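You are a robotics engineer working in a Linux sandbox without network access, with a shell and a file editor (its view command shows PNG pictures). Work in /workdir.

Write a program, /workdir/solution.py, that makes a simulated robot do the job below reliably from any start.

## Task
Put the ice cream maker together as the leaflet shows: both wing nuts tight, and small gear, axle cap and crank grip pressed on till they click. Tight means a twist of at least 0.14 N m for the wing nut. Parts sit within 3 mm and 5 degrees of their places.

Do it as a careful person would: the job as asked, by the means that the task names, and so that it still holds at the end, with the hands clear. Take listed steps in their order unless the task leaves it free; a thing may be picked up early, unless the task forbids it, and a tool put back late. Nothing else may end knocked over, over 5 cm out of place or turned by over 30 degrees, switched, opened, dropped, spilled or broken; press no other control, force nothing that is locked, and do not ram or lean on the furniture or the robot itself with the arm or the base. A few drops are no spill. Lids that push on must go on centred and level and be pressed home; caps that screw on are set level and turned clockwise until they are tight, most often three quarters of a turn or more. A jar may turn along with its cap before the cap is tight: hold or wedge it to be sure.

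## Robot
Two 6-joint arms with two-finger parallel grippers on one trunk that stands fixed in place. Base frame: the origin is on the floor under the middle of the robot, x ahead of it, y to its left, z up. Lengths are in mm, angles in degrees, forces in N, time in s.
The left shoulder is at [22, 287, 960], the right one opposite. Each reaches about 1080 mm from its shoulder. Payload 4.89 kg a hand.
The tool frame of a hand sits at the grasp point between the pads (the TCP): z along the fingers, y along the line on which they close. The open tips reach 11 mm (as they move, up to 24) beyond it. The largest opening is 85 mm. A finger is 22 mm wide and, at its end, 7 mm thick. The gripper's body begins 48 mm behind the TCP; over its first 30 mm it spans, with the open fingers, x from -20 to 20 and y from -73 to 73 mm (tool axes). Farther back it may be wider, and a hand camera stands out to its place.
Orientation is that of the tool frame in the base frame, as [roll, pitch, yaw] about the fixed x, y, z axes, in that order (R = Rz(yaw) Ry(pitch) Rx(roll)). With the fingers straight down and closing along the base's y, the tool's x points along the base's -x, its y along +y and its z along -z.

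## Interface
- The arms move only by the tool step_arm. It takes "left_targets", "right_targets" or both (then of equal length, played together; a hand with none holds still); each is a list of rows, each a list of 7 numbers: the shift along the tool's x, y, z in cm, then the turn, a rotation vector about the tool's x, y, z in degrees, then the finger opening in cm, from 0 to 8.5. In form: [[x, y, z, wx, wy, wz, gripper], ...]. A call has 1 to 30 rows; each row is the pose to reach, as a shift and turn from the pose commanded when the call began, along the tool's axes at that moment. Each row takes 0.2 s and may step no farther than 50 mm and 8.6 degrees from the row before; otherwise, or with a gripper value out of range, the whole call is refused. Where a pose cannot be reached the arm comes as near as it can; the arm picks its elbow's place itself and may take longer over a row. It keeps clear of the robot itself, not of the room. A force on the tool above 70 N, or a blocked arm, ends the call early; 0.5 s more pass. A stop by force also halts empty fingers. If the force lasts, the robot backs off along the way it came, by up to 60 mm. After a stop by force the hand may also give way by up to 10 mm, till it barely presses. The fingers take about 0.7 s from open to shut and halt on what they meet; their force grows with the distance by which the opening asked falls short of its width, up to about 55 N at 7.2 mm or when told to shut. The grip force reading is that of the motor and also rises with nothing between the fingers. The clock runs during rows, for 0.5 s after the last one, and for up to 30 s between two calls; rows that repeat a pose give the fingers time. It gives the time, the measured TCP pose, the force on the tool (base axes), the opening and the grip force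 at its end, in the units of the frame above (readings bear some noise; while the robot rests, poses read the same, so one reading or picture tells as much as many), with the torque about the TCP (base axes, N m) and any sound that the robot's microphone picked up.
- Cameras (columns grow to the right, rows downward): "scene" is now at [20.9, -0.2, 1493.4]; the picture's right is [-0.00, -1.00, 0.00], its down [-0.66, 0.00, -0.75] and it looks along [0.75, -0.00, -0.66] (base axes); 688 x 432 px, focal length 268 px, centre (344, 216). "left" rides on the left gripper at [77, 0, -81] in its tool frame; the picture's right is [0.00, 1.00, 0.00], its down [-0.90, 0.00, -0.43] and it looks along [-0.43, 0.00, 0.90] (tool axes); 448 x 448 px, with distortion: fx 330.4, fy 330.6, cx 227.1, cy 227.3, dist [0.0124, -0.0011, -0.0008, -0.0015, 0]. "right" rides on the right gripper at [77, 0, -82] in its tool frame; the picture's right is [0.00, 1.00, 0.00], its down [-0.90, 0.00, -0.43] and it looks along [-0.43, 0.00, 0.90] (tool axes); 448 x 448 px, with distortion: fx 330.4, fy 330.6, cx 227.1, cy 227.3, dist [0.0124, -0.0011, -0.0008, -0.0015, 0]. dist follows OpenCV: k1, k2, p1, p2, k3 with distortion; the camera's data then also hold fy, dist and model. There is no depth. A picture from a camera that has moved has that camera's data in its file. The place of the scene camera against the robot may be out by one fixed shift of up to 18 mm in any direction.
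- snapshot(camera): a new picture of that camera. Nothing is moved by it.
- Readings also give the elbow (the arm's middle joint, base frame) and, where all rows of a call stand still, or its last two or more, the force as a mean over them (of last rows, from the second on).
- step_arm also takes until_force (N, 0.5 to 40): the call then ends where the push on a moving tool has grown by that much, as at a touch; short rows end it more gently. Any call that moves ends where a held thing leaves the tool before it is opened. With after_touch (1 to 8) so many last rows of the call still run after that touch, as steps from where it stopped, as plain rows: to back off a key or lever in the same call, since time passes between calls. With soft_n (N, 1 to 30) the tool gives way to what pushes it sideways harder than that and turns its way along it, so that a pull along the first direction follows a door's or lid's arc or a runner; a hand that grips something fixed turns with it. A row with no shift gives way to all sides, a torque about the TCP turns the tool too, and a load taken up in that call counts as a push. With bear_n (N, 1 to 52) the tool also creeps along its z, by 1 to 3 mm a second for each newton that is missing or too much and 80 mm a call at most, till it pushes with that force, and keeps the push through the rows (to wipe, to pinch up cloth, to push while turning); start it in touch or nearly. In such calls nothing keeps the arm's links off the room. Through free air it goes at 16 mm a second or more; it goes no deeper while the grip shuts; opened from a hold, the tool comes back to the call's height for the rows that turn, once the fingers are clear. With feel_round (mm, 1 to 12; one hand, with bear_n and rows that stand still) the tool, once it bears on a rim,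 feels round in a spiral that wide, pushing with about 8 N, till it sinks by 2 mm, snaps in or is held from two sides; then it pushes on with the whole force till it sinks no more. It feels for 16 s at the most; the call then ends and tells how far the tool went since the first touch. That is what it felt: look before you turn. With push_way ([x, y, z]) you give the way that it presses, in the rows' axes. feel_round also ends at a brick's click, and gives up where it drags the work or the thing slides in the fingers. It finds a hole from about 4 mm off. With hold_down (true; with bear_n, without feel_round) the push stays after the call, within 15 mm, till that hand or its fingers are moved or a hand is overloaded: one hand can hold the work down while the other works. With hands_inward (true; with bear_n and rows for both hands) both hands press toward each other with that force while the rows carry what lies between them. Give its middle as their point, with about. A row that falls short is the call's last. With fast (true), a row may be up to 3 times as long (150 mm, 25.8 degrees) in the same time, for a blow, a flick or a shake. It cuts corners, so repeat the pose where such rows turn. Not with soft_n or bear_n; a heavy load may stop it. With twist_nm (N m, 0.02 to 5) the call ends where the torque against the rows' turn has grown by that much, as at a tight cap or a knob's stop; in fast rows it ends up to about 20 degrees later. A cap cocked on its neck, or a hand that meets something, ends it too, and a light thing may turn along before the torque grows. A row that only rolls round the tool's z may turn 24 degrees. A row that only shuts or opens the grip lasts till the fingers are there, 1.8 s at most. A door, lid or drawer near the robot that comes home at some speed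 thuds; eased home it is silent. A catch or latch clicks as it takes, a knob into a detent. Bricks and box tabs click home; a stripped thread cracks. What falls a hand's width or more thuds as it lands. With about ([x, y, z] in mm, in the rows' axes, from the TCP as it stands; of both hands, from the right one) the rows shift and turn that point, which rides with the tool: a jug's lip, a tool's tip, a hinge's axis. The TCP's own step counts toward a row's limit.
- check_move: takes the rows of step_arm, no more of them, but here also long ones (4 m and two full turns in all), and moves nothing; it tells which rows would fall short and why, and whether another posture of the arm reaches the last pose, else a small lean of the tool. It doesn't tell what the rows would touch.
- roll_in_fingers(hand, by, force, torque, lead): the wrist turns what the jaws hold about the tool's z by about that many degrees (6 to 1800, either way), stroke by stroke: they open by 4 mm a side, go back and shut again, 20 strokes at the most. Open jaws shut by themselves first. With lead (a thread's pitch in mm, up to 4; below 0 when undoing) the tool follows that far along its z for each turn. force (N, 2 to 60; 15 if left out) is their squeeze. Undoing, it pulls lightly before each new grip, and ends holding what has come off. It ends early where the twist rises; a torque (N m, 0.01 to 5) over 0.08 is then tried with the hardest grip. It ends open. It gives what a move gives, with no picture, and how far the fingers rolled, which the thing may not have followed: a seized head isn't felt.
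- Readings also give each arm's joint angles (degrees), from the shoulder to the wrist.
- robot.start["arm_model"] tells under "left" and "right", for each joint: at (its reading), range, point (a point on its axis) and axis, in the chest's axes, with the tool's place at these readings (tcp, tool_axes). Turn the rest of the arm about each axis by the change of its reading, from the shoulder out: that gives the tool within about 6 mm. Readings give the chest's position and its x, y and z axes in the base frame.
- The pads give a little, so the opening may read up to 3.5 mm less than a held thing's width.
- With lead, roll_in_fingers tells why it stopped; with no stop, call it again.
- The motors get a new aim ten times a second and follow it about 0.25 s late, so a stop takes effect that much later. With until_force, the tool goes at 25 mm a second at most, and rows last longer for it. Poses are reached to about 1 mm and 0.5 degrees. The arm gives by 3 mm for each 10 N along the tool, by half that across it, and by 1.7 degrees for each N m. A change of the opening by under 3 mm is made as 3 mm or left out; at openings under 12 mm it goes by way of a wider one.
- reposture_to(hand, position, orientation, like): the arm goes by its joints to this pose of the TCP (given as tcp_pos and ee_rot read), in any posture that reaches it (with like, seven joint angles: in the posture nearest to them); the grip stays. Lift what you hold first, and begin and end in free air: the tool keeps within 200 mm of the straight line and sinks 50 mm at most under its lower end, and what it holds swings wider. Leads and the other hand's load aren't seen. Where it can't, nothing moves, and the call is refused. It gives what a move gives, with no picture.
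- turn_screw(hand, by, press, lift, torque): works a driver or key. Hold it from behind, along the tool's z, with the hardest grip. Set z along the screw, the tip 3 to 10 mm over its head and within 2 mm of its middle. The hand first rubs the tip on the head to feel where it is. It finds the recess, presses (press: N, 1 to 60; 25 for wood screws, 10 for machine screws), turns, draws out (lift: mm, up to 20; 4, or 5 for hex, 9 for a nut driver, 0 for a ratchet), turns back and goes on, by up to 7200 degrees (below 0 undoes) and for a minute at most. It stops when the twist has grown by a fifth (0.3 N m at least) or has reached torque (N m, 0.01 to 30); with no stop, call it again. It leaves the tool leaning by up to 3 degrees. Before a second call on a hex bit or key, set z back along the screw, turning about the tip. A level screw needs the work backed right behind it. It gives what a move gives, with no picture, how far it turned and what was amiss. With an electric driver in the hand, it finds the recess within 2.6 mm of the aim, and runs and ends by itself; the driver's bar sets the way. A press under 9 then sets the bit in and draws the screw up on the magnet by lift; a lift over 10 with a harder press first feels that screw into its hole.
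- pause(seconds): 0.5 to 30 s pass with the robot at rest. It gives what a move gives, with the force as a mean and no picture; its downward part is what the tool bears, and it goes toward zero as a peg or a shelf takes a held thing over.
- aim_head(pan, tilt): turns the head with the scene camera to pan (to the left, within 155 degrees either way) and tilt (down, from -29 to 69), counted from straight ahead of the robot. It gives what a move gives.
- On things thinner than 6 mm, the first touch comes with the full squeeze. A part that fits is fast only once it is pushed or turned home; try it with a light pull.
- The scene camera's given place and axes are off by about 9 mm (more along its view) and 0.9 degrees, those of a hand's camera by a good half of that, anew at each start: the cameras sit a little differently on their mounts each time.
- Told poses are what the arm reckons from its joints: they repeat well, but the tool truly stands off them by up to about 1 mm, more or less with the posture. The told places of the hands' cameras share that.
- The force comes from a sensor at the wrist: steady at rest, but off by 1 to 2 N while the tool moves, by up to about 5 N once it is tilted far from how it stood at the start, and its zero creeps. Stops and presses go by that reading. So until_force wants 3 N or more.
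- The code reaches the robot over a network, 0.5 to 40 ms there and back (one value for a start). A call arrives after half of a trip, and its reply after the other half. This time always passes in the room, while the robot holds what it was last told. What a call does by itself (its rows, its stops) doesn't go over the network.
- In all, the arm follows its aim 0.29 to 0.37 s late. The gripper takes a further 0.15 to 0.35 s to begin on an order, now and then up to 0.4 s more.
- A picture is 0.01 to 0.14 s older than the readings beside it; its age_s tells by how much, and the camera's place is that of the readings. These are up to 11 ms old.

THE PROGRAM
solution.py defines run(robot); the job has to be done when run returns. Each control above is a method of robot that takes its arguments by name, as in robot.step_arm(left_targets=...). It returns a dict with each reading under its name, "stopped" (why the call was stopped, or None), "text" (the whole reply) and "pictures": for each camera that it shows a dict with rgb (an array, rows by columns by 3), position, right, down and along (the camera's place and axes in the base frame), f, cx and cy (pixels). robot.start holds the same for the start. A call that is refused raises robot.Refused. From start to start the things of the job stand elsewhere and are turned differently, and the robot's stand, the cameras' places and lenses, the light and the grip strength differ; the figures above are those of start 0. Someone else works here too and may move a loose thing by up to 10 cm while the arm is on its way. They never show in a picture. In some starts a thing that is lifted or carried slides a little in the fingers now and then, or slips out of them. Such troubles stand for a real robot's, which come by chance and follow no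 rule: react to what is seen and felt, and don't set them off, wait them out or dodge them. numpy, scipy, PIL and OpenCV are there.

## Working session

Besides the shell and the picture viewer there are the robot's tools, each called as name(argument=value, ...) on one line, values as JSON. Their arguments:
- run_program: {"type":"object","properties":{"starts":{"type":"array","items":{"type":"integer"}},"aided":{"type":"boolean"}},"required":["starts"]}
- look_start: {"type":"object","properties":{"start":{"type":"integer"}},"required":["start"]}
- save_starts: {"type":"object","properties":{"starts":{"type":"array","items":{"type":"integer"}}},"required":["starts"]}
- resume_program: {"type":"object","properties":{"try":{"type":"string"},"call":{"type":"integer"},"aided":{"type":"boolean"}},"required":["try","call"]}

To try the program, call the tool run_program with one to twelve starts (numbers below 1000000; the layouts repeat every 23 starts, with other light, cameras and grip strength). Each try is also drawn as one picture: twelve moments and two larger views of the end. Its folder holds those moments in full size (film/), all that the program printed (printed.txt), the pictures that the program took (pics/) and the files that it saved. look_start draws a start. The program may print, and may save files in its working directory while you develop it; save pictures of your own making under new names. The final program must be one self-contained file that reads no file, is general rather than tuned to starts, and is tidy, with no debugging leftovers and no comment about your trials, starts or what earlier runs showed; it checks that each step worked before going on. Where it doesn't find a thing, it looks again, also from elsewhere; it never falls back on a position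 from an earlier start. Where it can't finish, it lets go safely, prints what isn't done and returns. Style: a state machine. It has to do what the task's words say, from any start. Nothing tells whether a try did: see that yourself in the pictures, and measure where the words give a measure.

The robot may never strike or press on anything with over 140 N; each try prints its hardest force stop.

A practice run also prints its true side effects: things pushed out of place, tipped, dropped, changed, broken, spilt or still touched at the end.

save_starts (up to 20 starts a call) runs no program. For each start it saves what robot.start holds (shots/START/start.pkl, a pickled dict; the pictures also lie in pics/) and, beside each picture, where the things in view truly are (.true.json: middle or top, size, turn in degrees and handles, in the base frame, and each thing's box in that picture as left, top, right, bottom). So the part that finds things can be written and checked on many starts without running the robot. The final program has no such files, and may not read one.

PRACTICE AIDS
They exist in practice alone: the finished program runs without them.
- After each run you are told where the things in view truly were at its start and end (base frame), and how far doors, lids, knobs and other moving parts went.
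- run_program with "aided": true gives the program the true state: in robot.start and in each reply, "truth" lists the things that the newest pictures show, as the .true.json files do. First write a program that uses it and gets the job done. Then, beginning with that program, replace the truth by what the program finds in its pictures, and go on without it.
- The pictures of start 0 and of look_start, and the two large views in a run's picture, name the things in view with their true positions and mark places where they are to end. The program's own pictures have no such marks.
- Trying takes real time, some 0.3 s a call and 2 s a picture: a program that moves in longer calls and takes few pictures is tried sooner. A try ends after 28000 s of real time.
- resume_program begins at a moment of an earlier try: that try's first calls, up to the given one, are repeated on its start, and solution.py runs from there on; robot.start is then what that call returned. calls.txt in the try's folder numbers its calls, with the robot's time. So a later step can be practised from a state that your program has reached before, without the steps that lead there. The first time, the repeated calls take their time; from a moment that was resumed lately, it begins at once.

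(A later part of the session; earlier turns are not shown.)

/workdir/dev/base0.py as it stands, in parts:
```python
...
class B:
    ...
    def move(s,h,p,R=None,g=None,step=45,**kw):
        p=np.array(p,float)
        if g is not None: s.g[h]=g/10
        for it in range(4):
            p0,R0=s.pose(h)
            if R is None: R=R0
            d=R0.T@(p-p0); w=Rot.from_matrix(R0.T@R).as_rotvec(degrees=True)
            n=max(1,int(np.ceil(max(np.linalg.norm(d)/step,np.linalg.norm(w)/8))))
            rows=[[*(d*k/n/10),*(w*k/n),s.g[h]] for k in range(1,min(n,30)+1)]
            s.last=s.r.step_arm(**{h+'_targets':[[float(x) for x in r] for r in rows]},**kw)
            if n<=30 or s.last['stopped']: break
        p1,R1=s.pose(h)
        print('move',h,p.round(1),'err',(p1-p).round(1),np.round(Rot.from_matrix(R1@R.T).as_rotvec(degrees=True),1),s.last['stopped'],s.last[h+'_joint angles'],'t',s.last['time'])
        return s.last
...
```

View /workdir/dev/m.png

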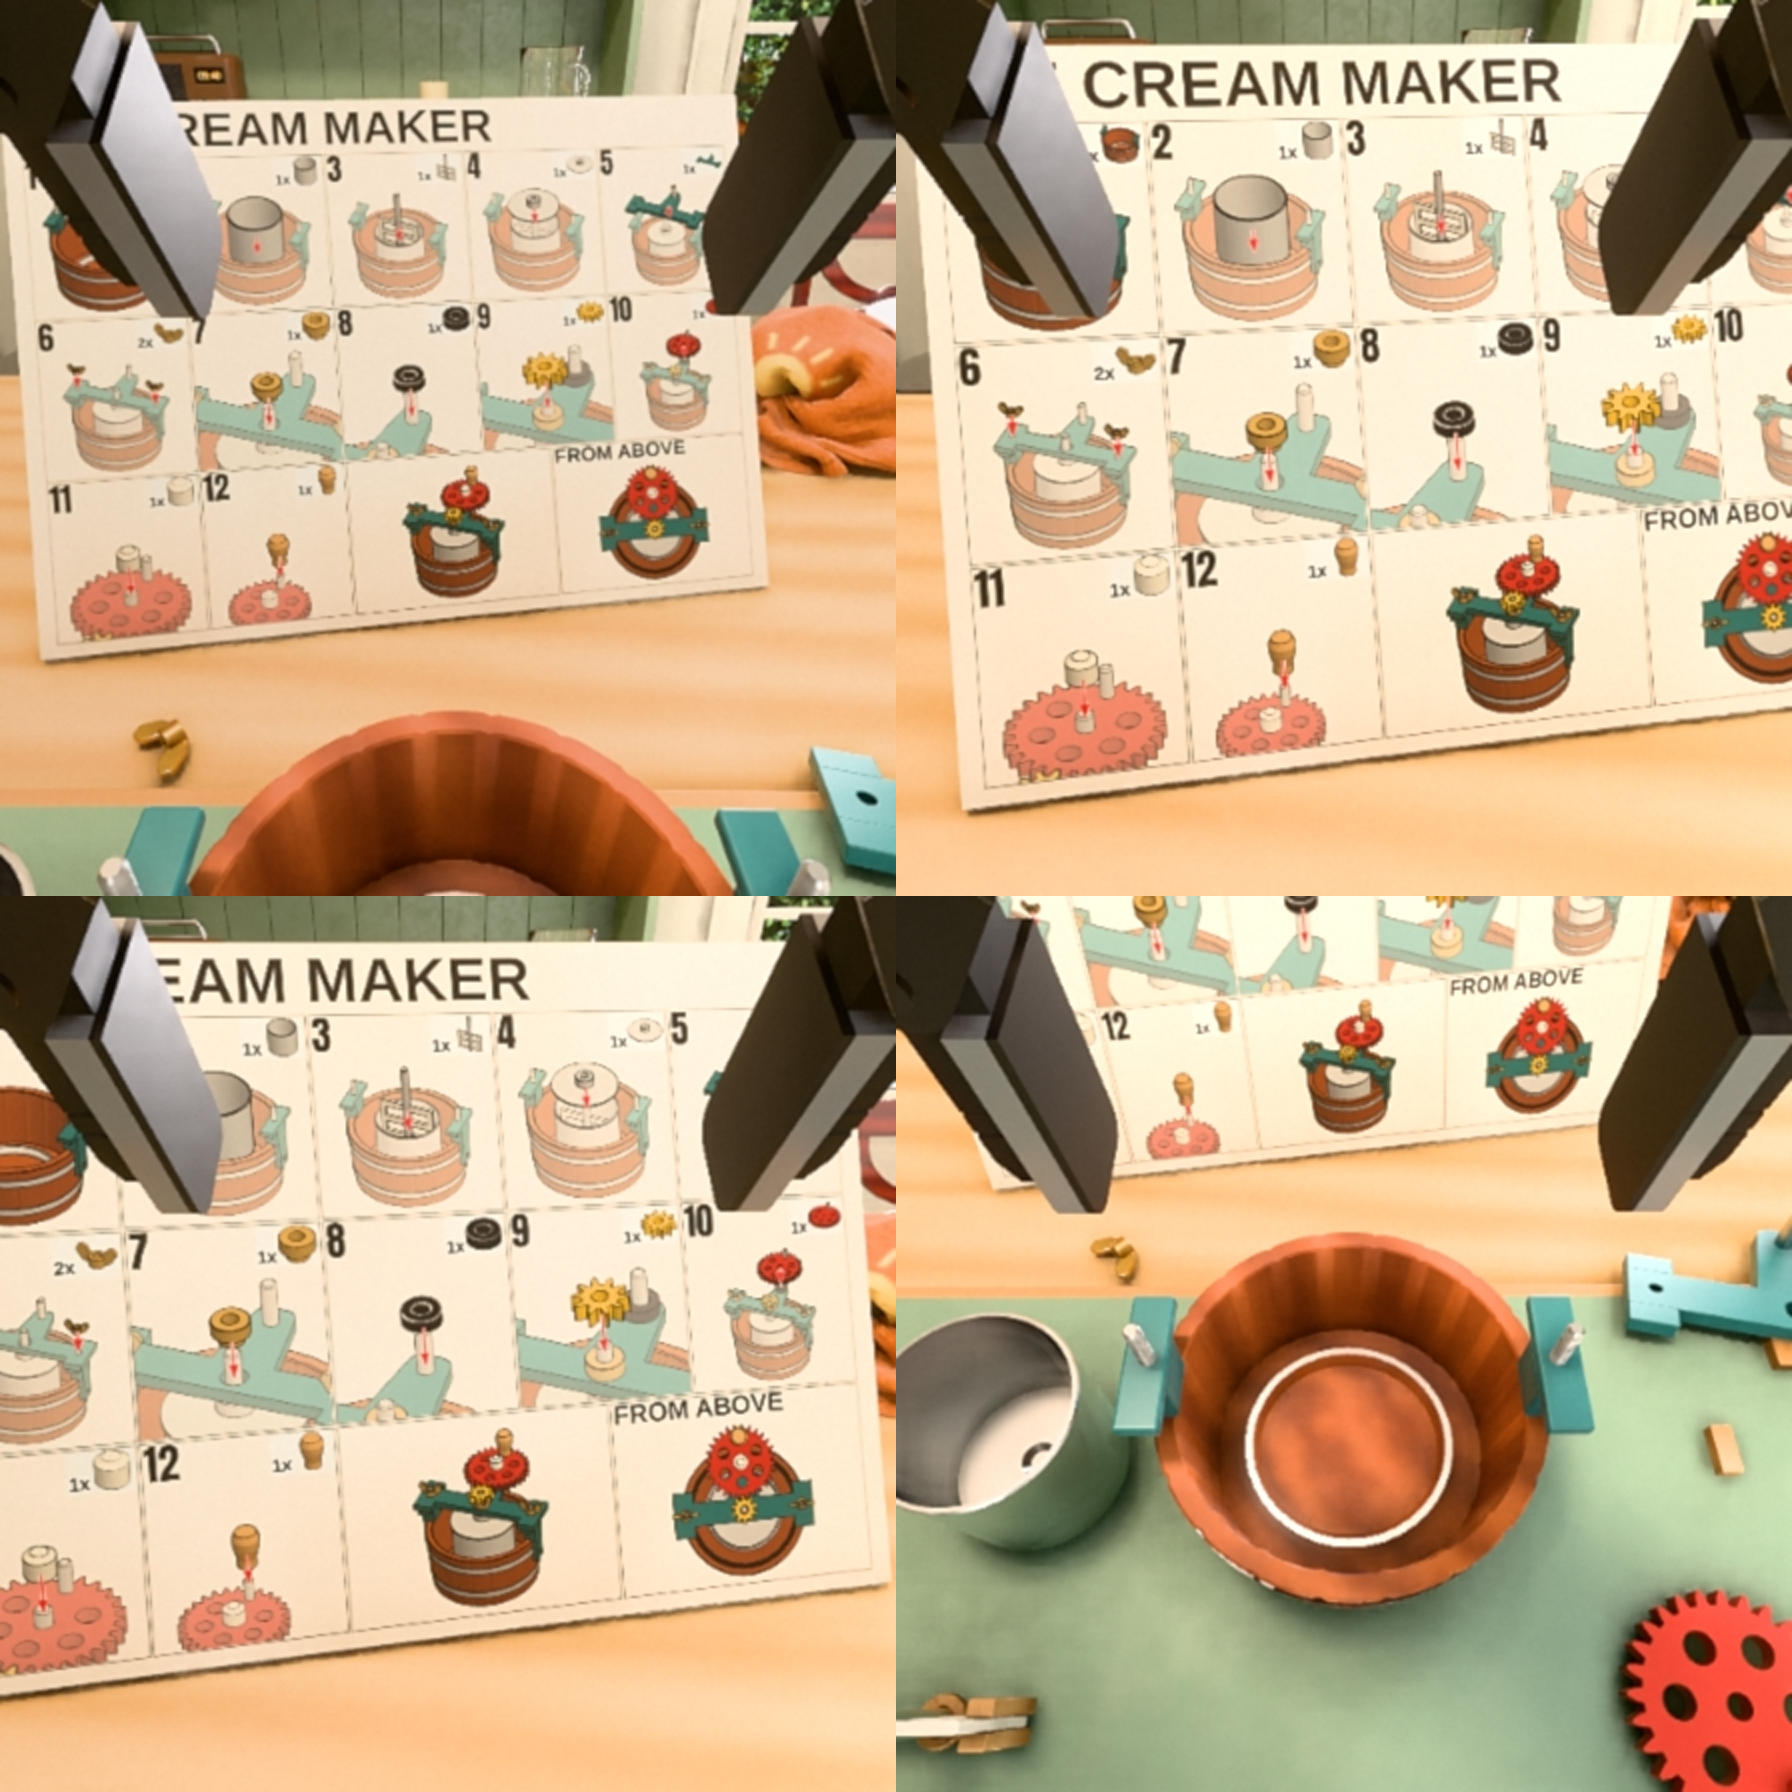

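View /workdir/dev/m2.png

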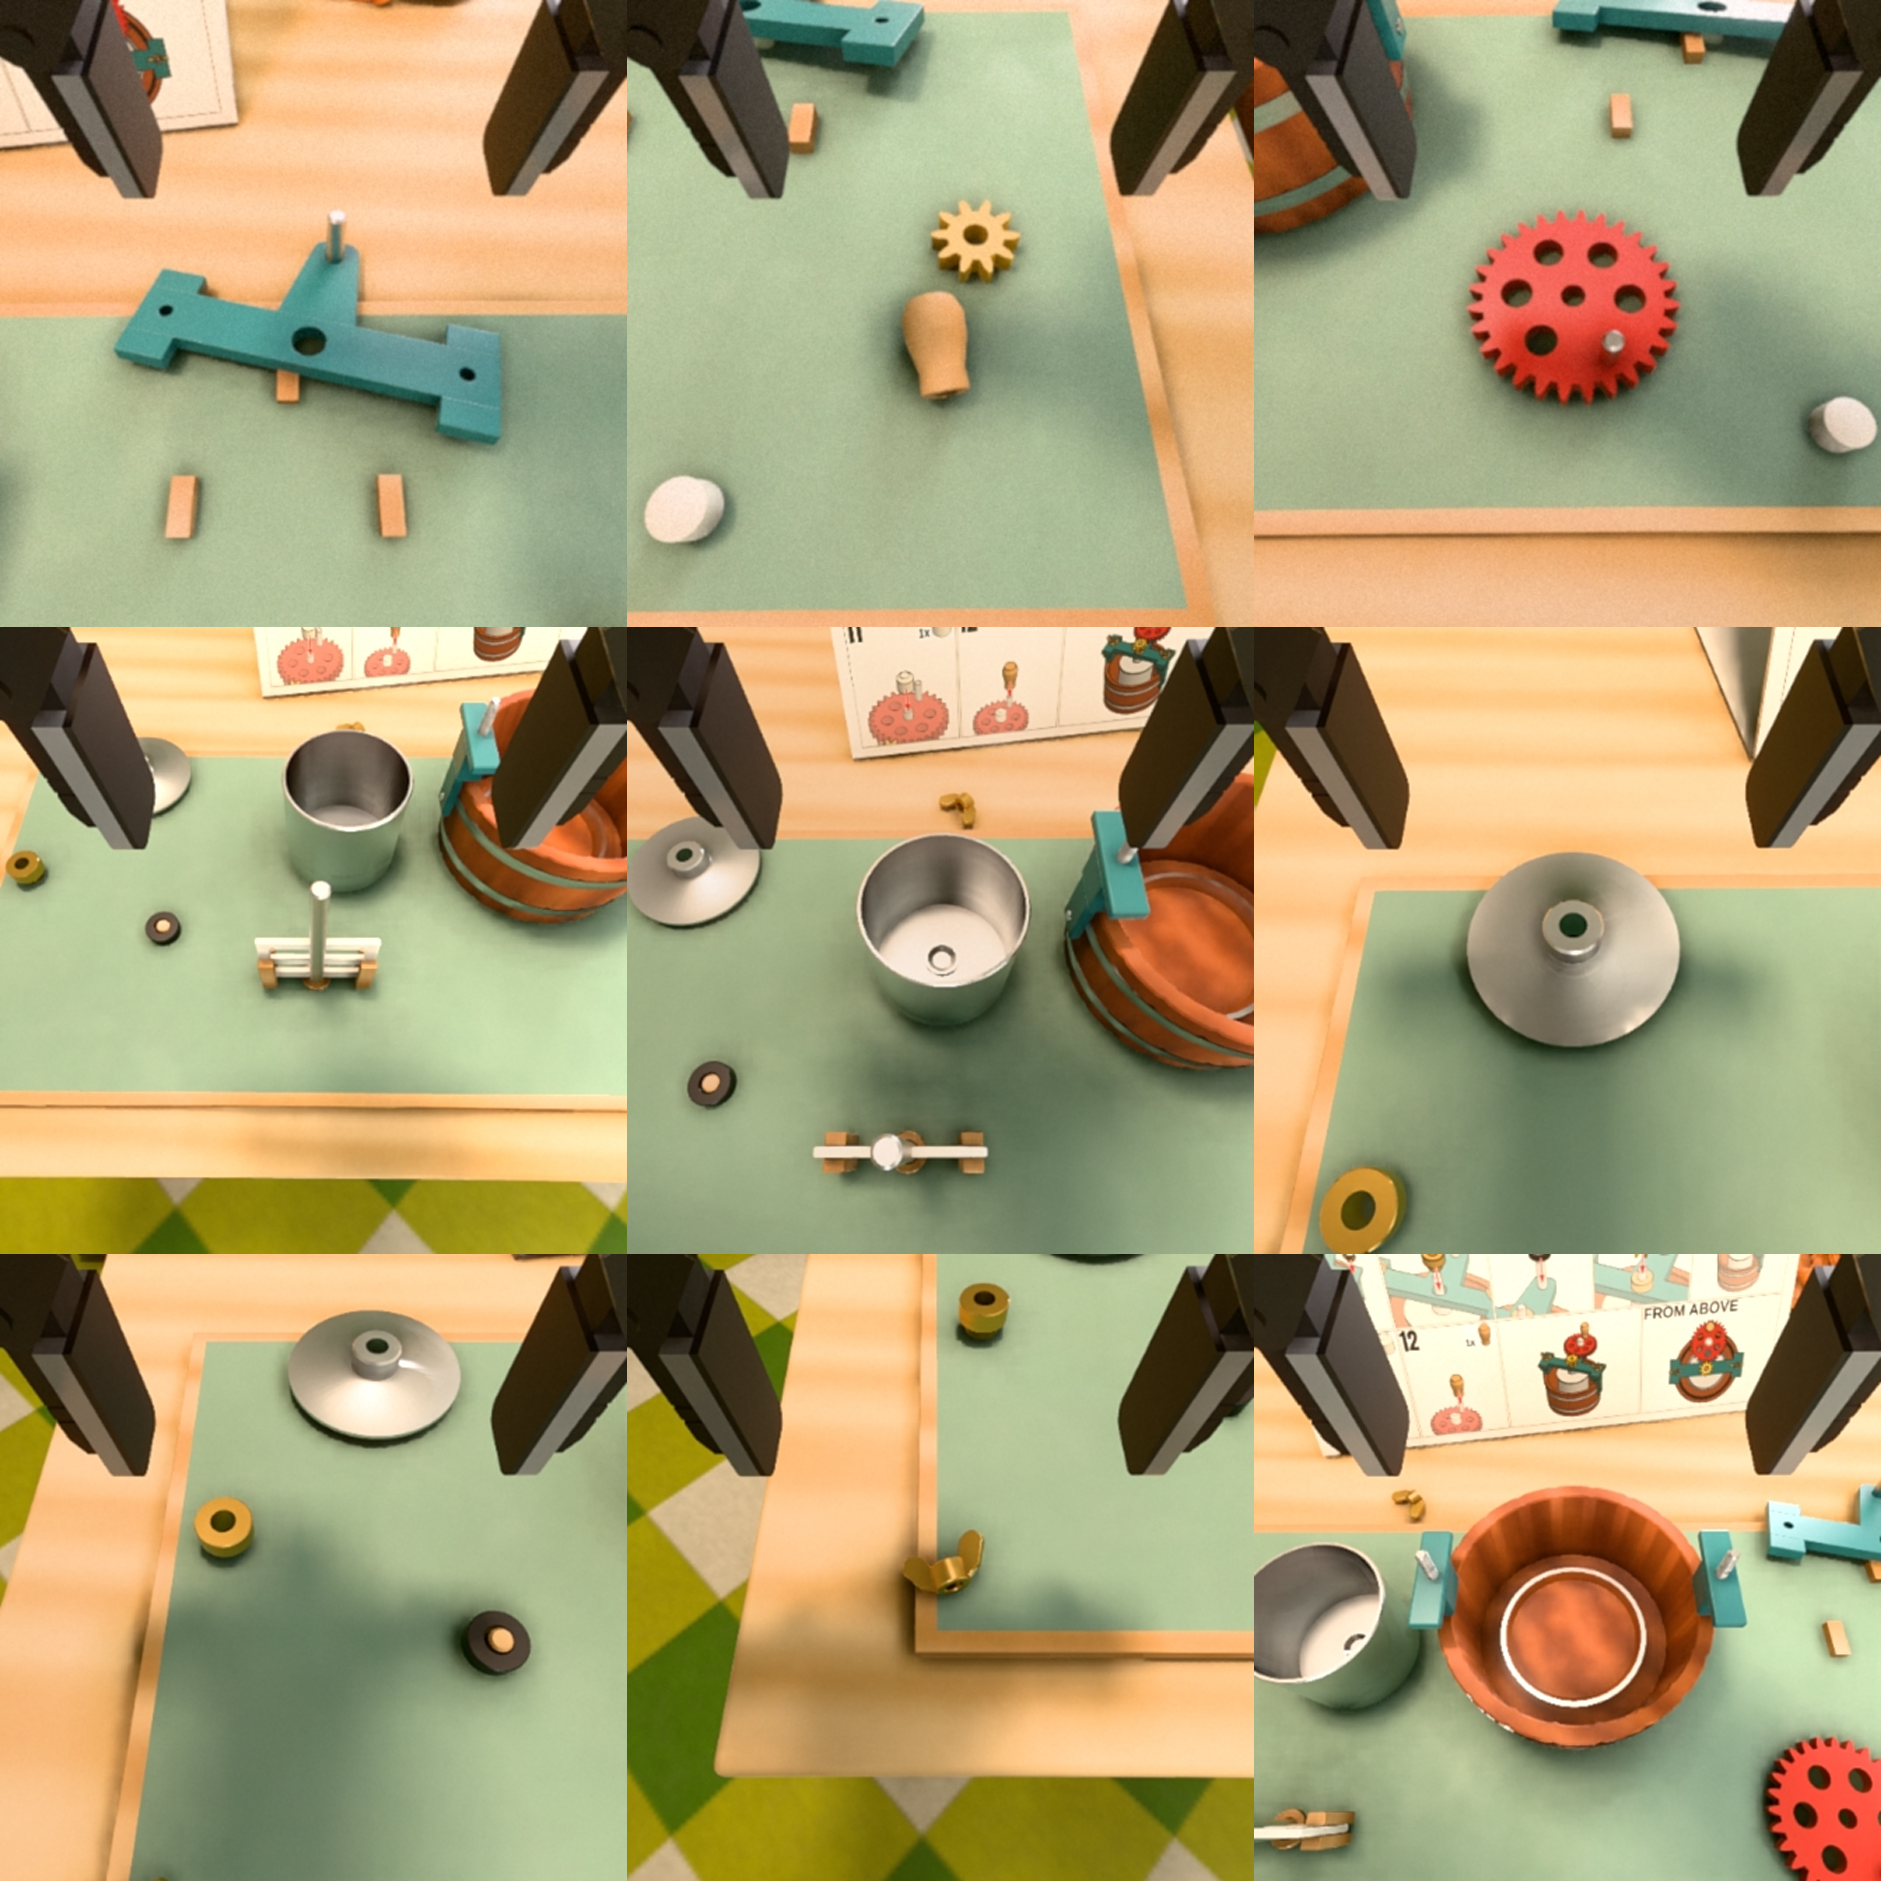

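```bash
cd /workdir; cat > dev/truth.py <<'E'
import json,glob
def truth(s):
    d={}
    for f in sorted(glob.glob(f'/workdir/shots/{s}/pics/*.true.json')):
        for t in json.load(open(f))['things']:
            d[(t['name'],tuple(t['centre']))]=t
    return list(d.values())
E
python3 - <<'E'
import sys,pickle; sys.path.insert(0,'dev')
from truth import truth
for s in [20,21,22,0,23,1,24,2,25,3,26,4,27,12,35,14,37]:
    print(s,'; '.join(f"{t['name'].split()[-1]} {[int(x) for x in t['centre']]} {t['yaw']:.0f}/{t['tilt']}" for t in truth(s)))
for s in range(40):
    st=pickle.load(open(f'shots/{s}/start.pkl','rb'))
    print(s,st['left_tcp_pos'],st['right_tcp_pos'],st['left_ee_rot'],st['right_ee_rot'],st['chest position'],st['head pan, tilt'],round(st['pictures']['left']['f']),st['left_joint angles'])
E
```

```text
20 can [923, 104, 798] 169/0; dasher [725, 120, 820] -90/0; cover [869, 349, 770] -81/0; bridge [859, -269, 783] 93/6; bush [744, 216, 767] 51/0; spacer [739, 329, 763] -22/0; wheel [687, -225, 774] 106/0; nut [856, 194, 766] 84/90; nut [671, 282, 766] -56/90; gear [831, -412, 764] 36/0; cap [680, -335, 767] -90/0; grip [685, -393, 770] 93/86; board [790, -50, 774] -90/0; tub [840, -50, 824] -90/0
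21 can [886, 168, 798] 109/0; dasher [775, 170, 820] -90/0; cover [890, 307, 770] 75/0; bridge [944, -264, 785] 112/5; bush [785, 307, 767] -54/0; spacer [828, 419, 763] -46/0; wheel [780, -153, 774] -5/0; nut [759, 236, 766] 28/90; nut [696, 316, 766] -179/90; gear [854, -364, 764] -158/0; cap [719, -230, 767] -108/0; grip [916, -115, 770] -13/86
22 can [870, 270, 798] -90/0; dasher [725, 270, 820] -90/0; cover [865, 424, 770] -70/0; bridge [802, -219, 785] 54/5; bush [760, 469, 767] -5/0; spacer [857, 507, 763] 82/0; wheel [749, -51, 774] 2/0; nut [699, 411, 766] 86/90; nut [621, 337, 756] -73/121; gear [744, -190, 764] -89/0; cap [668, -158, 767] -157/0; grip [731, 26, 770] -158/86
0 can [835, 101, 798] 164/0; dasher [725, 120, 820] -90/0; cover [903, 271, 770] 144/0; bridge [934, -296, 781] -104/14; bush [807, 339, 767] -130/0; spacer [760, 231, 763] -124/0; wheel [730, -208, 774] 116/0; nut [963, 86, 757] -134/90; nut [671, 358, 766] 107/90; gear [776, -403, 764] -1/0; cap [676, -308, 767] -26/0; grip [729, -388, 770] -91/85
23 can [835, 101, 798] 164/0; dasher [725, 120, 820] -90/0; cover [903, 271, 770] 144/0; bridge [934, -296, 781] -104/14; bush [807, 339, 767] -130/0; spacer [760, 231, 763] -124/0; wheel [730, -208, 774] 116/0; nut [671, 358, 766] 107/90; gear [776, -403, 764] -1/0; cap [676, -308, 767] -26/0; grip [729, -388, 770] -91/85; board [790, -50, 774] -90/0; tub [840, -50, 824] -90/0
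1 can [811, 177, 798] 73/0; dasher [725, 170, 820] -90/0; cover [718, 411, 770] 102/0; bridge [890, -309, 782] -33/5; bush [869, 402, 767] -23/0; spacer [742, 280, 763] -176/0; wheel [690, -46, 774] 83/0; nut [693, 73, 766] -154/90; nut [651, 323, 766] -54/90; gear [745, -290, 764] -90/0; cap [680, -285, 767] -90/0; grip [734, -227, 770] -55/86; board [790, 0, 774] -90/0; tub [840, 0, 824] -90/0
24 can [811, 177, 798] 73/0; dasher [725, 170, 820] -90/0; cover [718, 411, 770] 102/0; bridge [890, -309, 782] -33/5; spacer [742, 280, 763] -176/0; wheel [690, -46, 774] 83/0; nut [693, 74, 766] -154/90; nut [651, 323, 766] -54/90; gear [745, -290, 764] -90/0; cap [680, -285, 767] -90/0; grip [734, -227, 770] -55/86; board [790, 0, 774] -90/0; tub [840, 0, 824] -90/0
2 can [920, 70, 798] -90/0; dasher [775, 70, 820] -90/0; cover [920, 190, 770] -90/0; bridge [931, -355, 786] 103/5; bush [897, 278, 767] -171/0; spacer [800, 315, 763] 24/0; wheel [765, -280, 774] -90/0; nut [730, 109, 766] -151/90; nut [664, 291, 756] 34/121; gear [812, -361, 764] -62/0; cap [730, -385, 767] -90/0; grip [760, -455, 777] -90/0
25 can [920, 70, 798] -90/0; dasher [775, 70, 820] -90/0; cover [920, 190, 770] -90/0; bridge [931, -355, 786] 103/5; bush [897, 278, 767] -171/0; spacer [800, 315, 763] 24/0; wheel [765, -280, 774] -90/0; nut [730, 109, 766] -151/90; nut [664, 291, 756] 34/121; gear [812, -361, 764] -62/0; cap [730, -385, 767] -90/0; grip [760, -455, 777] -90/0
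3 can [920, 120, 798] -90/0; dasher [775, 120, 820] -90/0; cover [920, 240, 770] -90/0; bridge [947, -342, 782] -152/6; bush [812, 394, 761] 2/90; spacer [897, 345, 763] 112/0; wheel [751, -245, 774] 61/0; nut [739, 96, 766] -25/90; nut [680, 163, 759] 117/0; gear [888, -433, 764] -129/0; cap [730, -335, 767] -90/0; grip [764, -394, 770] -54/86
26 can [920, 120, 798] -90/0; dasher [775, 120, 820] -90/0; cover [920, 240, 770] -90/0; bridge [947, -342, 782] -152/6; bush [812, 394, 761] 2/90; spacer [897, 345, 763] 112/0; wheel [751, -245, 774] 61/0; nut [739, 96, 766] -25/90; nut [680, 163, 759] 117/0; gear [888, -433, 764] -129/0; cap [730, -335, 767] -90/0; grip [764, -394, 770] -54/86
4 can [837, 172, 798] 26/0; dasher [725, 170, 820] -90/0; cover [870, 290, 770] -90/0; bridge [861, -230, 786] -90/0; bush [791, 411, 767] 78/0; wheel [715, -180, 774] -90/0; nut [728, 88, 766] -145/90; nut [644, 173, 768] -49/0; gear [833, -382, 764] -162/0; cap [680, -285, 767] -90/0; grip [700, -329, 770] 176/86; tub [840, 0, 824] -90/0; board [790, 0, 774] -90/0
27 can [837, 172, 798] 26/0; dasher [725, 170, 820] -90/0; cover [870, 290, 770] -90/0; bridge [861, -230, 786] -90/0; bush [791, 411, 767] 78/0; spacer [882, 378, 763] 116/0; wheel [715, -180, 774] -90/0; nut [728, 88, 766] -145/90; nut [644, 173, 768] -49/0; gear [833, -382, 764] -162/0; cap [680, -285, 767] -90/0; grip [700, -329, 770] 176/86; board [790, 0, 774] -90/0
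12 can [920, 170, 798] -90/0; dasher [775, 170, 820] -90/0; cover [920, 290, 770] -90/0; bridge [916, -319, 783] -116/5; bush [894, 395, 767] -12/0; spacer [823, 394, 763] 37/0; wheel [730, -130, 774] -133/0; nut [723, 260, 766] 165/90; gear [811, -303, 764] 149/0; cap [711, -231, 767] -133/0; grip [760, -355, 777] -90/0; board [840, 0, 774] -90/0; tub [890, 0, 824] -90/0
35 can [920, 170, 798] -90/0; dasher [775, 170, 820] -90/0; cover [920, 290, 770] -90/0; bridge [916, -319, 783] -116/5; bush [894, 395, 767] -12/0; spacer [823, 394, 763] 37/0; wheel [730, -130, 774] -133/0; nut [1009, 225, 757] 1/90; nut [723, 260, 766] 165/90; gear [811, -303, 764] 149/0; cap [711, -231, 767] -133/0; grip [760, -355, 777] -90/0
14 can [870, 270, 798] -90/0; dasher [725, 270, 820] -90/0; cover [846, 401, 770] 92/0; bridge [896, -141, 786] -76/4; spacer [759, 417, 763] 139/0; wheel [688, -155, 774] 114/0; nut [729, 344, 766] 71/90; nut [628, 328, 760] 144/10; gear [778, -266, 764] -33/0; cap [736, 155, 767] -20/0; grip [710, -255, 777] -90/0; board [790, 100, 774] -90/0; tub [840, 100, 824] -90/0
37 can [870, 270, 798] -90/0; dasher [725, 270, 820] -90/0; cover [846, 401, 770] 92/0; bridge [896, -142, 786] -76/4; bush [835, 478, 767] 86/0; spacer [759, 417, 763] 139/0; wheel [688, -155, 774] 114/0; nut [729, 344, 766] 71/90; nut [628, 328, 760] 144/10; gear [778, -266, 764] -33/0; cap [736, 155, 767] -20/0; grip [710, -255, 777] -90/0; tub [840, 100, 824] -90/0; board [790, 100, 774] -90/0
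0 [542.6, 142.1, 1111.5] [470.5, -382.1, 1064.1] [-180.0, 0.0, -180.0] [-179.8, 0.1, -180.0] [-0.1, -0.0, 960.0] [-0.1, 41.6] 330 [16.0, 6.6, 0.0, 87.6, 94.3, 90.0, 16.0]
1 [548.5, 117.9, 1035.2] [598.6, -346.7, 1082.7] [-180.0, 0.0, 180.0] [-180.0, 0.1, 179.9] [0.0, -0.1, 960.0] [-0.2, 43.7] 330 [18.2, 10.8, 0.0, 94.1, 104.8, 90.0, 18.2]
2 [555.3, 77.1, 1088.6] [628.4, -495.1, 1071.6] [-180.0, 0.0, -180.0] [180.0, 0.0, -180.0] [0.0, 0.0, 960.0] [-0.6, 41.2] 330 [21.8, 13.3, 0.0, 83.0, 96.3, 90.0, 21.8]
3 [556.1, 69.5, 1085.2] [539.9, -333.7, 1088.0] [180.0, 0.0, 180.0] [-180.0, 0.0, 180.0] [0.0, 0.1, 960.0] [2.4, 42.0] 330 [22.5, 14.0, 0.0, 82.6, 96.6, 90.0, 22.5]
4 [605.7, 152.5, 1063.4] [593.5, -401.8, 1066.5] [-180.0, 0.0, 180.0] [180.0, 0.0, -180.0] [-0.1, 0.0, 959.9] [-1.7, 43.5] 330 [13.4, 14.5, 0.0, 85.2, 99.8, 90.0, 13.4]
5 [542.1, 143.5, 1081.6] [475.2, -367.1, 1099.0] [180.0, 0.0, 180.0] [-180.0, 0.0, -180.0] [-0.0, -0.3, 959.9] [0.0, 44.1] 330 [15.9, 7.0, 0.0, 91.6, 98.5, 90.0, 15.9]
6 [531.5, 178.7, 1068.2] [623.5, -321.6, 1082.0] [-180.0, 0.0, 179.9] [-180.0, 0.0, 179.9] [0.1, 0.0, 960.1] [7.0, 42.5] 330 [12.5, 3.7, 0.0, 97.2, 100.8, 90.0, 12.4]
7 [544.4, 131.8, 1045.4] [582.3, -319.2, 1102.1] [-180.0, 0.0, 179.9] [-179.9, 0.0, 180.0] [-0.0, 0.1, 960.0] [4.4, 44.3] 330 [17.0, 9.0, 0.0, 94.6, 103.6, 90.0, 16.9]
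8 [526.3, 193.1, 1057.5] [675.5, -333.0, 1075.9] [-180.0, 0.1, 179.9] [-180.0, 0.0, 179.9] [0.2, -0.1, 959.9] [8.7, 42.8] 330 [11.0, 2.4, 0.0, 100.1, 102.6, 90.0, 10.9]
9 [551.2, 100.6, 1037.8] [582.9, -453.1, 1104.9] [180.0, 0.1, -180.0] [180.0, 0.0, -179.9] [0.0, 0.1, 960.0] [-1.5, 42.4] 330 [19.8, 12.3, 0.0, 91.8, 104.2, 90.0, 19.8]
10 [676.4, 331.1, 1078.3] [608.6, -213.1, 1037.0] [-180.0, 0.0, 180.0] [-180.0, 0.0, -180.0] [-0.1, -0.1, 960.0] [5.1, 43.3] 330 [-4.2, 16.2, 0.0, 80.7, 96.9, 90.0, -4.3]
11 [575.6, 211.3, 1113.9] [538.3, -284.4, 1073.4] [180.0, -0.1, 179.9] [-180.0, 0.0, 180.0] [-0.1, 0.1, 960.1] [7.5, 42.0] 330 [8.1, 6.6, 0.0, 87.2, 93.8, 90.0, 8.1]
12 [593.8, 102.8, 1036.0] [521.4, -290.5, 1083.3] [-180.0, 0.0, 180.0] [-180.0, 0.0, -180.0] [0.2, 0.1, 960.0] [1.9, 41.6] 330 [18.2, 17.0, 0.0, 86.0, 103.1, 90.0, 18.3]
13 [533.8, 173.1, 1091.6] [567.2, -219.2, 1030.6] [180.0, 0.1, 179.9] [180.0, 0.0, 180.0] [0.1, -0.1, 959.9] [2.9, 43.0] 330 [13.0, 3.8, 0.0, 93.7, 97.5, 90.0, 12.9]
14 [556.7, 246.5, 1047.9] [525.2, -293.0, 1118.0] [180.0, 0.0, 180.0] [180.0, 0.1, -179.8] [0.1, 0.1, 960.1] [9.1, 44.1] 330 [4.5, 3.8, 0.0, 100.1, 103.9, 90.0, 4.5]
15 [565.2, 254.0, 1115.9] [526.6, -190.4, 1103.8] [-179.9, 0.0, 179.9] [179.9, 0.0, 180.0] [-0.2, 0.1, 960.1] [3.4, 41.6] 330 [3.5, 3.1, 0.0, 90.7, 93.9, 89.9, 3.5]
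16 [550.9, 103.1, 1118.3] [567.3, -443.9, 1058.1] [-180.0, 0.0, 180.0] [-180.0, 0.0, 180.0] [-0.2, 0.1, 960.0] [-1.6, 43.3] 330 [19.6, 10.4, 0.0, 82.1, 92.6, 90.0, 19.6]
17 [554.3, 81.8, 1088.9] [543.6, -486.4, 1047.9] [-180.0, 0.0, -180.0] [-180.0, 0.0, -180.0] [-0.1, -0.1, 959.7] [-5.6, 42.4] 330 [21.4, 12.8, 0.0, 83.6, 96.4, 90.0, 21.4]
18 [528.2, 187.9, 1121.3] [544.1, -252.6, 1038.6] [180.0, 0.0, 180.0] [-180.0, 0.0, 180.0] [0.1, 0.0, 959.9] [9.1, 43.5] 330 [11.5, 1.8, 0.0, 91.3, 93.2, 90.0, 11.5]
19 [547.2, 121.9, 1086.7] [641.8, -365.8, 1028.9] [-180.0, 0.0, 180.0] [-179.8, 0.1, 180.0] [0.1, -0.0, 960.0] [2.0, 43.8] 330 [17.9, 9.0, 0.0, 88.5, 97.5, 90.0, 17.9]
20 [557.2, 61.5, 1065.0] [563.8, -420.4, 1042.2] [-180.0, 0.0, -180.0] [180.0, 0.0, 180.0] [-0.1, 0.0, 960.1] [0.6, 43.8] 330 [23.2, 15.2, 0.0, 84.1, 99.3, 90.0, 23.2]
21 [546.9, 124.2, 1127.5] [581.6, -299.9, 1108.1] [-179.9, 0.1, 180.0] [180.0, 0.1, 179.9] [0.1, -0.1, 960.0] [0.1, 41.2] 330 [17.6, 8.2, 0.0, 83.4, 91.8, 89.9, 17.7]
22 [512.2, 227.1, 1125.2] [524.4, -198.5, 1053.2] [-180.0, 0.0, -180.0] [-180.0, 0.1, 179.9] [-0.1, 0.1, 959.9] [6.8, 31.8] 330 [7.3, -2.5, 0.0, 95.0, 92.5, 90.0, 7.3]
23 [554.8, 82.3, 1068.8] [614.9, -361.6, 1041.2] [-180.0, 0.1, -179.9] [-179.8, 0.1, 180.0] [0.2, 0.1, 959.9] [-3.8, 43.2] 330 [21.4, 13.1, 0.0, 86.1, 99.4, 90.1, 21.5]
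24 [544.6, 132.6, 1027.4] [537.6, -299.2, 1068.5] [-180.0, 0.1, -180.0] [-180.0, -0.1, -180.0] [-0.0, 0.1, 960.0] [1.6, 43.8] 330 [16.9, 9.6, 0.0, 96.7, 106.3, 90.0, 16.9]
25 [554.2, 81.5, 1087.5] [656.9, -453.6, 1081.6] [-180.0, 0.1, 179.9] [-179.9, 0.1, -179.8] [-0.0, -0.1, 960.0] [-1.8, 41.2] 330 [21.5, 12.8, 0.0, 83.8, 96.7, 90.0, 21.4]
26 [541.4, 146.5, 1074.0] [650.1, -424.6, 1044.8] [-180.0, 0.0, -179.9] [-180.0, 0.0, -179.9] [0.0, -0.0, 960.1] [-3.7, 43.0] 330 [15.6, 6.9, 0.0, 92.8, 99.7, 90.0, 15.7]
27 [543.9, 135.2, 1105.5] [522.2, -309.9, 1042.3] [180.0, 0.0, 180.0] [179.9, 0.0, 179.8] [0.0, -0.0, 960.0] [6.3, 34.6] 330 [16.7, 7.4, 0.0, 87.5, 95.0, 90.0, 16.7]
28 [553.9, 87.5, 1081.9] [588.2, -424.4, 1126.8] [180.0, 0.0, -179.9] [-180.0, 0.0, 180.0] [0.0, -0.1, 960.1] [-2.0, 44.0] 330 [20.9, 12.4, 0.0, 85.0, 97.5, 90.0, 21.0]
29 [532.4, 175.0, 1075.9] [504.1, -244.0, 1118.0] [-180.0, 0.0, 179.9] [180.0, 0.0, 180.0] [-0.1, -0.1, 960.0] [5.3, 41.7] 330 [12.8, 3.8, 0.0, 95.9, 99.7, 90.0, 12.8]
30 [623.9, 232.1, 1070.8] [559.3, -371.7, 1084.6] [-180.0, -0.1, 180.0] [-179.8, 0.1, 180.0] [-0.0, 0.2, 959.9] [1.4, 37.3] 330 [5.4, 12.5, 0.0, 86.6, 99.1, 90.0, 5.4]
31 [518.6, 212.7, 1031.2] [694.7, -294.6, 1023.3] [-180.0, 0.0, -180.0] [180.0, 0.0, 180.0] [-0.1, -0.0, 960.1] [2.2, 42.6] 330 [8.8, 1.2, 0.0, 105.3, 106.6, 90.0, 8.8]
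32 [608.1, 140.1, 1052.4] [643.5, -418.0, 1118.1] [180.0, 0.0, 180.0] [180.0, 0.0, -180.0] [0.1, 0.0, 959.9] [-1.2, 34.1] 330 [14.5, 15.8, 0.0, 85.1, 100.9, 90.0, 14.4]
33 [653.8, 255.3, 1046.2] [542.2, -240.9, 1043.6] [180.0, 0.0, 180.0] [-180.0, 0.1, 180.0] [-0.0, -0.0, 959.9] [12.1, 45.6] 330 [2.9, 16.1, 0.0, 85.7, 101.8, 90.0, 2.9]
34 [531.3, 178.3, 1123.8] [514.5, -222.8, 1100.0] [-180.0, 0.0, 179.9] [179.9, 0.0, 179.9] [0.0, -0.0, 960.0] [6.3, 42.2] 330 [12.5, 2.8, 0.0, 89.9, 92.7, 90.0, 12.4]
35 [546.3, 126.3, 1108.0] [509.1, -304.2, 1109.2] [-180.0, 0.0, 180.0] [180.0, 0.0, 180.0] [0.1, -0.1, 960.1] [0.7, 42.0] 330 [17.5, 8.3, 0.0, 86.2, 94.4, 90.0, 17.5]
36 [590.5, 174.9, 1054.0] [638.0, -292.2, 1080.7] [-180.0, 0.0, 180.0] [180.0, 0.0, 179.9] [-0.0, 0.1, 960.1] [8.5, 43.8] 330 [11.5, 11.5, 0.0, 90.3, 101.8, 90.0, 11.6]
37 [695.3, 237.8, 1025.5] [630.4, -368.6, 1033.2] [-180.0, 0.0, 179.9] [-179.8, 0.1, 180.0] [-0.2, 0.0, 960.2] [13.7, 35.7] 330 [4.3, 22.7, 0.0, 79.7, 102.5, 90.0, 4.2]
38 [529.7, 182.5, 1123.7] [580.0, -306.2, 1058.5] [-180.0, -0.1, 179.9] [-180.0, 0.0, -180.0] [0.0, -0.0, 960.0] [5.7, 41.4] 330 [12.1, 2.4, 0.0, 90.4, 92.7, 90.0, 12.0]
39 [546.2, 126.0, 1107.2] [458.6, -398.9, 1092.2] [180.0, 0.0, -180.0] [-180.0, 0.0, -180.0] [0.1, 0.1, 959.9] [-4.3, 44.0] 330 [17.5, 8.3, 0.0, 86.3, 94.6, 90.0, 17.5]
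```

```bash
cd /workdir
cat > dev/lib0.py <<'E'
import numpy as np, cv2, pickle, time
from scipy.spatial.transform import Rotation as Rot
def rpy(r): return Rot.from_euler('xyz',r,degrees=True).as_matrix()
def Rz(a): return Rot.from_euler('z',a,degrees=True).as_matrix()
def Ry(a): return Rot.from_euler('y',a,degrees=True).as_matrix()
def Rx(a): return Rot.from_euler('x',a,degrees=True).as_matrix()
def unit(v): return np.asarray(v,float)/np.linalg.norm(v)
DOWN=np.diag([-1.,1,-1]); UP=np.array([0,0,1.])
SIDE={'left':1,'right':-1}
def ik(h,p,R):
    s=SIDE[h]; z=R[:,2]; W=np.asarray(p)-242*z-np.array([60,420*s,960])
    r=np.hypot(W[0],W[1])
    az=np.arctan2(W[1],W[0])+s*np.arcsin(min(1,134/r))
    u=np.array([np.cos(az),np.sin(az),0]); n=np.array([-u[1],u[0],0])
    w=unit(np.cross(z,n)); V=W-100*w; a,b=V@u,V[2]
    c=(a*a+b*b-425**2-392**2)/(2*425*392)
    if abs(c)>1: return None
    e=np.arccos(c); sh=np.arctan2(a,b)-np.arctan2(392*np.sin(e),425+392*c)
    x=-R[:,0]; roll=np.arctan2(np.cross(w,x)@-z,w@x)
    return np.degrees([-s*az,sh,e,sh+e+np.arctan2(w[2],w@u),np.pi/2+s*np.arcsin(z@n),s*roll])
def fk(h,q):
    s=SIDE[h]; az,sh,e,w1,w2,roll=np.radians(q); az=-s*az
    u=np.array([np.cos(az),np.sin(az),0]); n=np.array([-u[1],u[0],0])
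    el=w1-sh-e; w=np.cos(el)*u+np.sin(el)*UP; b=s*(w2-np.pi/2)
    z=np.cos(b)*np.cross(n,w)*-1*-1+np.sin(b)*n
    x=-(np.cos(s*roll)*w+np.sin(s*roll)*np.cross(-z,w))
    p=np.array([60,420*s,960])-s*134*n+425*(np.sin(sh)*u+np.cos(sh)*UP)+392*(np.sin(sh+e)*u+np.cos(sh+e)*UP)+100*w+242*z
    return p,np.c_[x,np.cross(z,x),z]
def tool(yaw=0,tilt=0): return Rz(yaw)@Ry(-tilt)@DOWN
class B:
    def __init__(s,robot):
        s.r=robot; s.last=robot.start; s.g={h:min(85,robot.start[h+'_width']) for h in SIDE}; s.shots=[]; s.verbose=True
    def pose(s,h): return np.array(s.last[h+'_tcp_pos'],float),rpy(s.last[h+'_ee_rot'])
    def rows(s,h,rows,**kw):
        s.last=s.r.step_arm(**{h+'_targets':[[float(x) for x in r] for r in rows]},**kw); return s.last
    def rep(s,h,tag=''):
        L=s.last; extra=[l for l in L['text'].split('\n') if not l.startswith(('left_','right_','chest','head','time','left joints','right joints','truth'))]
        print(f"[{L['time']}] {tag} {h} p{L[h+'_tcp_pos']} r{L[h+'_ee_rot']} F{L[h+'_wrist_force']} T{L[h+'_ft_torque']} w{L[h+'_width']} gf{L[h+'_gripper_force']} el{L[h+'_joint angles'][3]} stop:{L['stopped']} {extra or ''}")
    def move(s,h,p,R=None,g=None,step=45,settle=2,tag='move',**kw):
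        p=np.array(p,float)
        if g is not None: s.g[h]=g
        p0,R0=s.pose(h)
        if R is None: R=R0
        q0,q1=ik(h,p0,R0),ik(h,p,R)
        ang=np.degrees(Rot.from_matrix(R0.T@R).magnitude())
        if ang>30 and q0 is not None and q1 is not None:
            f=lambda t: fk(h,q0+(q1-q0)*t)[1]
            ang=sum(np.degrees(Rot.from_matrix(f(t).T@f(t+.1)).magnitude()) for t in np.arange(10)/10)*1.15
        else:
            w=Rot.from_matrix(R0.T@R).as_rotvec(); f=lambda t: R0@Rot.from_rotvec(w*t).as_matrix()
        n=max(1,int(np.ceil(max(np.linalg.norm(p-p0)/step,ang/8))))
        path=[(p0+(p-p0)*k/n,f(k/n)) for k in range(1,n+1)]; path+=[path[-1]]*settle
        while path:
            part,path=path[:30],path[30:]
            s.rows(h,[[*(R0.T@(a-p0)/10),*Rot.from_matrix(R0.T@b).as_rotvec(degrees=True),s.g[h]/10] for a,b in part],**kw)
            p0,R0=part[-1]
            if s.last['stopped']: break
        if s.verbose: s.rep(h,tag)
        return s.last
    def fine(s,h,p,R=None):
        v=s.verbose; s.verbose=False
        s.move(h,p,R); s.move(h,p,R,settle=1); s.verbose=v
        if v: s.rep(h,'fine')
    def shift(s,h,d,step=45,settle=0,tag='shift',**kw):
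        p0,R0=s.pose(h); return s.move(h,p0+d,R0,step=step,settle=settle,tag=tag,**kw)
    def grip(s,h,g):
        s.g[h]=g; s.rows(h,[[0]*6+[g/10]]*2); s.rep(h,'grip')
    def snap(s,c,tag=''):
        r=s.r.snapshot(camera=c); s.last=r
        d=dict(r['pictures'][c]); d['cam']=c; d['tag']=tag; d['truth']=r.get('truth')
        if c!='scene': d['p'],d['R']=s.pose(c); d['width']=r[c+'_width']
        s.shots.append(d); return d
    def save(s,name='shots.pkl'): pickle.dump(s.shots,open(name,'wb'))
    def look(s,h,target,dist,az=0,zen=25,roll=0,tag='',zmin=0):
        R=Rz(az)@Ry(-(zen-25.5))@DOWN
        al=R@np.array([-0.4305,0,0.9026]); R=Rot.from_rotvec(al*np.radians(roll)).as_matrix()@R
        p=np.array(target)-al*dist-R@np.array([77,0,-81.]); q=ik(h,p,R)
        if q is None or q[2]<10 or abs(q[5])>172 or p[2]<zmin: print('skip',tag,az,zen,roll,p.round()); return None
        s.move(h,p,R,settle=4,tag=tag); return s.snap(h,tag)
    def truth(s,name=None):
        for t in s.last.get('truth') or []:
            if name is None or name in t['name']: print('   truth',t['name'],t['centre'],t['yaw'],t['tilt'],t['foot_top_z'])
E
python3 - <<'E'
import sys; sys.path.insert(0,'dev')
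from lib0 import *
for s in [0,5]:
    st=pickle.load(open(f'shots/{s}/start.pkl','rb'))
    for h in SIDE:
        q=ik(h,st[h+'_tcp_pos'],rpy(st[h+'_ee_rot'])); print(q.round(1),st[h+'_joint angles']); p,R=fk(h,q); print(p.round(1),np.abs(R-rpy(st[h+'_ee_rot'])).max())
print(ik('left',[872.1,-49.8,1011.7],tool(0,35)))
q=ik('right',[800,-200,900],tool(50,35)); print(q, fk('right',q)[0], np.abs(fk('right',q)[1]-tool(50,35)).max())
E
```

```text
[16.   6.7 87.5 94.2 90.  16. ] [16.0, 6.6, 0.0, 87.6, 94.3, 90.0, 16.0]
[ 542.6  142.1 1111.5] 9.096560282729016e-17
[-13.6 -13.1 113.1 100.1  90.2 -13.6] [-13.6, -13.1, 0.0, 113.1, 100.1, 90.2, -13.5]
[ 470.5 -382.1 1064.1] 1.1102230246251565e-16
[15.9  7.  91.6 98.5 90.  15.9] [15.9, 7.0, 0.0, 91.6, 98.5, 90.0, 15.9]
[ 542.1  143.5 1081.6] 1.527967706918041e-16
[-11.4 -12.8 107.7  94.9  90.  -11.4] [-11.4, -12.7, 0.0, 107.7, 94.9, 90.0, -11.3]
[ 475.2 -367.1 1099. ] 2.220446049250313e-16
[ 25.51229507  52.72897243  46.20261049 131.22169827 104.30254816
  21.35208293]
[ -1.79520407  35.95675166  92.82390455 152.19617613  63.21015687
 -46.14468931] [ 800. -200.  900.] 2.220446049250313e-16
```

```bash
cd /workdir; cat dev/lib0.py > solution.py; cat >> solution.py <<'E'
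def run(robot):
    b=B(robot); b.verbose=False
    for h,s in (('left',1),('right',-1)):
        b.move(h,[600,350*s,1080],DOWN)
    for h,s in (('left',1),('right',-1)):
        a=-25*s
        for az,zen,roll,d in [(a,28,0,280),(a,45,0,280),(a,65,0,250),(a,45,80,290),(a,45,-80,290),(-70*s,40,60*s,270),(10*s,50,-30*s,280),(a,55,160*s,300)]:
            b.look(h,[840,0,850],d,az,zen,roll,'tub',930)
        b.move(h,[650,250*s,1050],DOWN)
        if h=='left':
            T=dict(can=([837,172,810],220),dasher=([725,170,820],230),cover=([870,290,770],180),bush=([791,411,767],150),spacer=([882,378,763],150),nut2=([644,173,768],150),nut1=([728,88,766],160))
        else:
            T=dict(bridge=([850,-230,780],220),wheel=([715,-180,770],170),gear=([833,-382,764],150),cap=([680,-285,767],150),grip=([700,-329,770],150))
        for n,(p,d) in T.items():
            V=[(0,12,0),(0,35,0),(0,68,0),(-60*s,50,0)]
            if n=='nut1': V=[(-20,40,0),(0,68,0)]
            if n=='nut2': V=[(0,68,0),(-50,68,0),(40,68,0),(-90,35,0)]
            if n=='can': V=[(-30,20,0),(-60,35,0),(-70,50,0)]
            if n=='dasher': V=[(0,25,0),(0,72,0),(-60,60,0)]
            if n=='cover': V=[(0,15,0),(0,35,0),(-10,72,0)]
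            for az,zen,roll in V:
                b.look(h,p,d,az,zen,roll,n,800)
            b.shift(h,[-40,0,110 if n in('can','cover','dasher','nut2','nut1') else 50])
        b.move(h,[600,350*s,1080],DOWN)
    b.move('right',[620,-200,1000],DOWN)
    b.look('left',[600,-200,1070],330,-90,90,0,'hand')
    for g in (85,40,14,0):
        b.grip('right',g); b.snap('right','fing'); 
    b.move('right',[620,-200,1000],tool(90))
    for g in (0,30,85):
        b.grip('right',g); b.snap('left','hand'); 
    b.save()
E
```

```text
(no output)
```

run_program(starts=[4])

```text
start 4: the program crashed; ended at 7 s after 4 calls; force stops 0; side effects: none; picture: runs/004_start4/film.png
truly, at the start (base frame, mm): cream can middle [837.0, 172.0, 798.0], turned 26.0 degrees; dasher middle [725.0, 170.0, 820.0], turned -90.0 degrees; can cover middle [870.0, 290.0, 770.0], turned -90.0 degrees; gear bridge middle [861.0, -230.0, 786.0], turned -90.0 degrees; flanged bush middle [791.0, 411.0, 767.0], turned 78.0 degrees; crank wheel middle [715.0, -180.0, 774.0], turned -90.0 degrees; wing nut middle [728.0, 88.0, 766.0], turned -145.0 degrees; wing nut middle [644.0, 173.0, 768.0], turned -49.0 degrees; small gear middle [833.0, -382.0, 764.0], turned -162.0 degrees; axle cap middle [680.0, -285.0, 767.0], turned -90.0 degrees; crank grip middle [700.0, -329.0, 770.0], turned 176.0 degrees; ice cream maker tub middle [840.0, 0.0, 824.0], turned -90.0 degrees; ice cream maker work board middle [790.0, 0.0, 774.0], turned -90.0 degrees
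truly, at the end (base frame, mm): cream can middle [837.0, 172.0, 798.0], turned 26.0 degrees; dasher middle [725.0, 170.0, 820.0], turned -90.0 degrees; can cover middle [870.0, 290.0, 770.0], turned -90.0 degrees; gear bridge middle [861.0, -230.0, 786.0], turned -90.0 degrees; crank wheel middle [715.0, -180.0, 774.0], turned -90.0 degrees; wing nut middle [728.0, 88.0, 766.0], turned -145.0 degrees; wing nut middle [644.0, 173.0, 768.0], turned -49.0 degrees; small gear middle [833.0, -382.0, 764.0], turned -162.0 degrees; axle cap middle [680.0, -285.0, 767.0], turned -90.0 degrees; crank grip middle [700.0, -329.0, 770.0], turned 176.0 degrees; ice cream maker tub middle [840.0, 0.0, 824.0], turned -90.0 degrees; ice cream maker work board middle [790.0, 0.0, 774.0], turned -90.0 degrees; ice cream maker leaflet middle [1117.0, -5.0, 883.0], turned -105.0 degrees
Traceback (most recent call last):
  File "solution.py", line 90, in run
    b.look(h,[840,0,850],d,az,zen,roll,'tub',930)
    ~~~~~~^^^^^^^^^^^^^^^^^^^^^^^^^^^^^^^^^^^^^^^
  File "solution.py", line 79, in look
    s.move(h,p,R,settle=4,tag=tag); return s.snap(h,tag)
                                           ~~~~~~^^^^^^^
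  File "solution.py", line 71, in snap
    if c!='scene': d['p'],d['R']=s.pose(c); d['width']=r[c+'_width']
                                 ~~~~~~^^^
  File "solution.py", line 33, in pose
    def pose(s,h): return np.array(s.last[h+'_tcp_pos'],float),rpy(s.last[h+'_ee_rot'])
                                   ~~~~~~^^^^^^^^^^^^^^
KeyError: 'left_tcp_pos'
```

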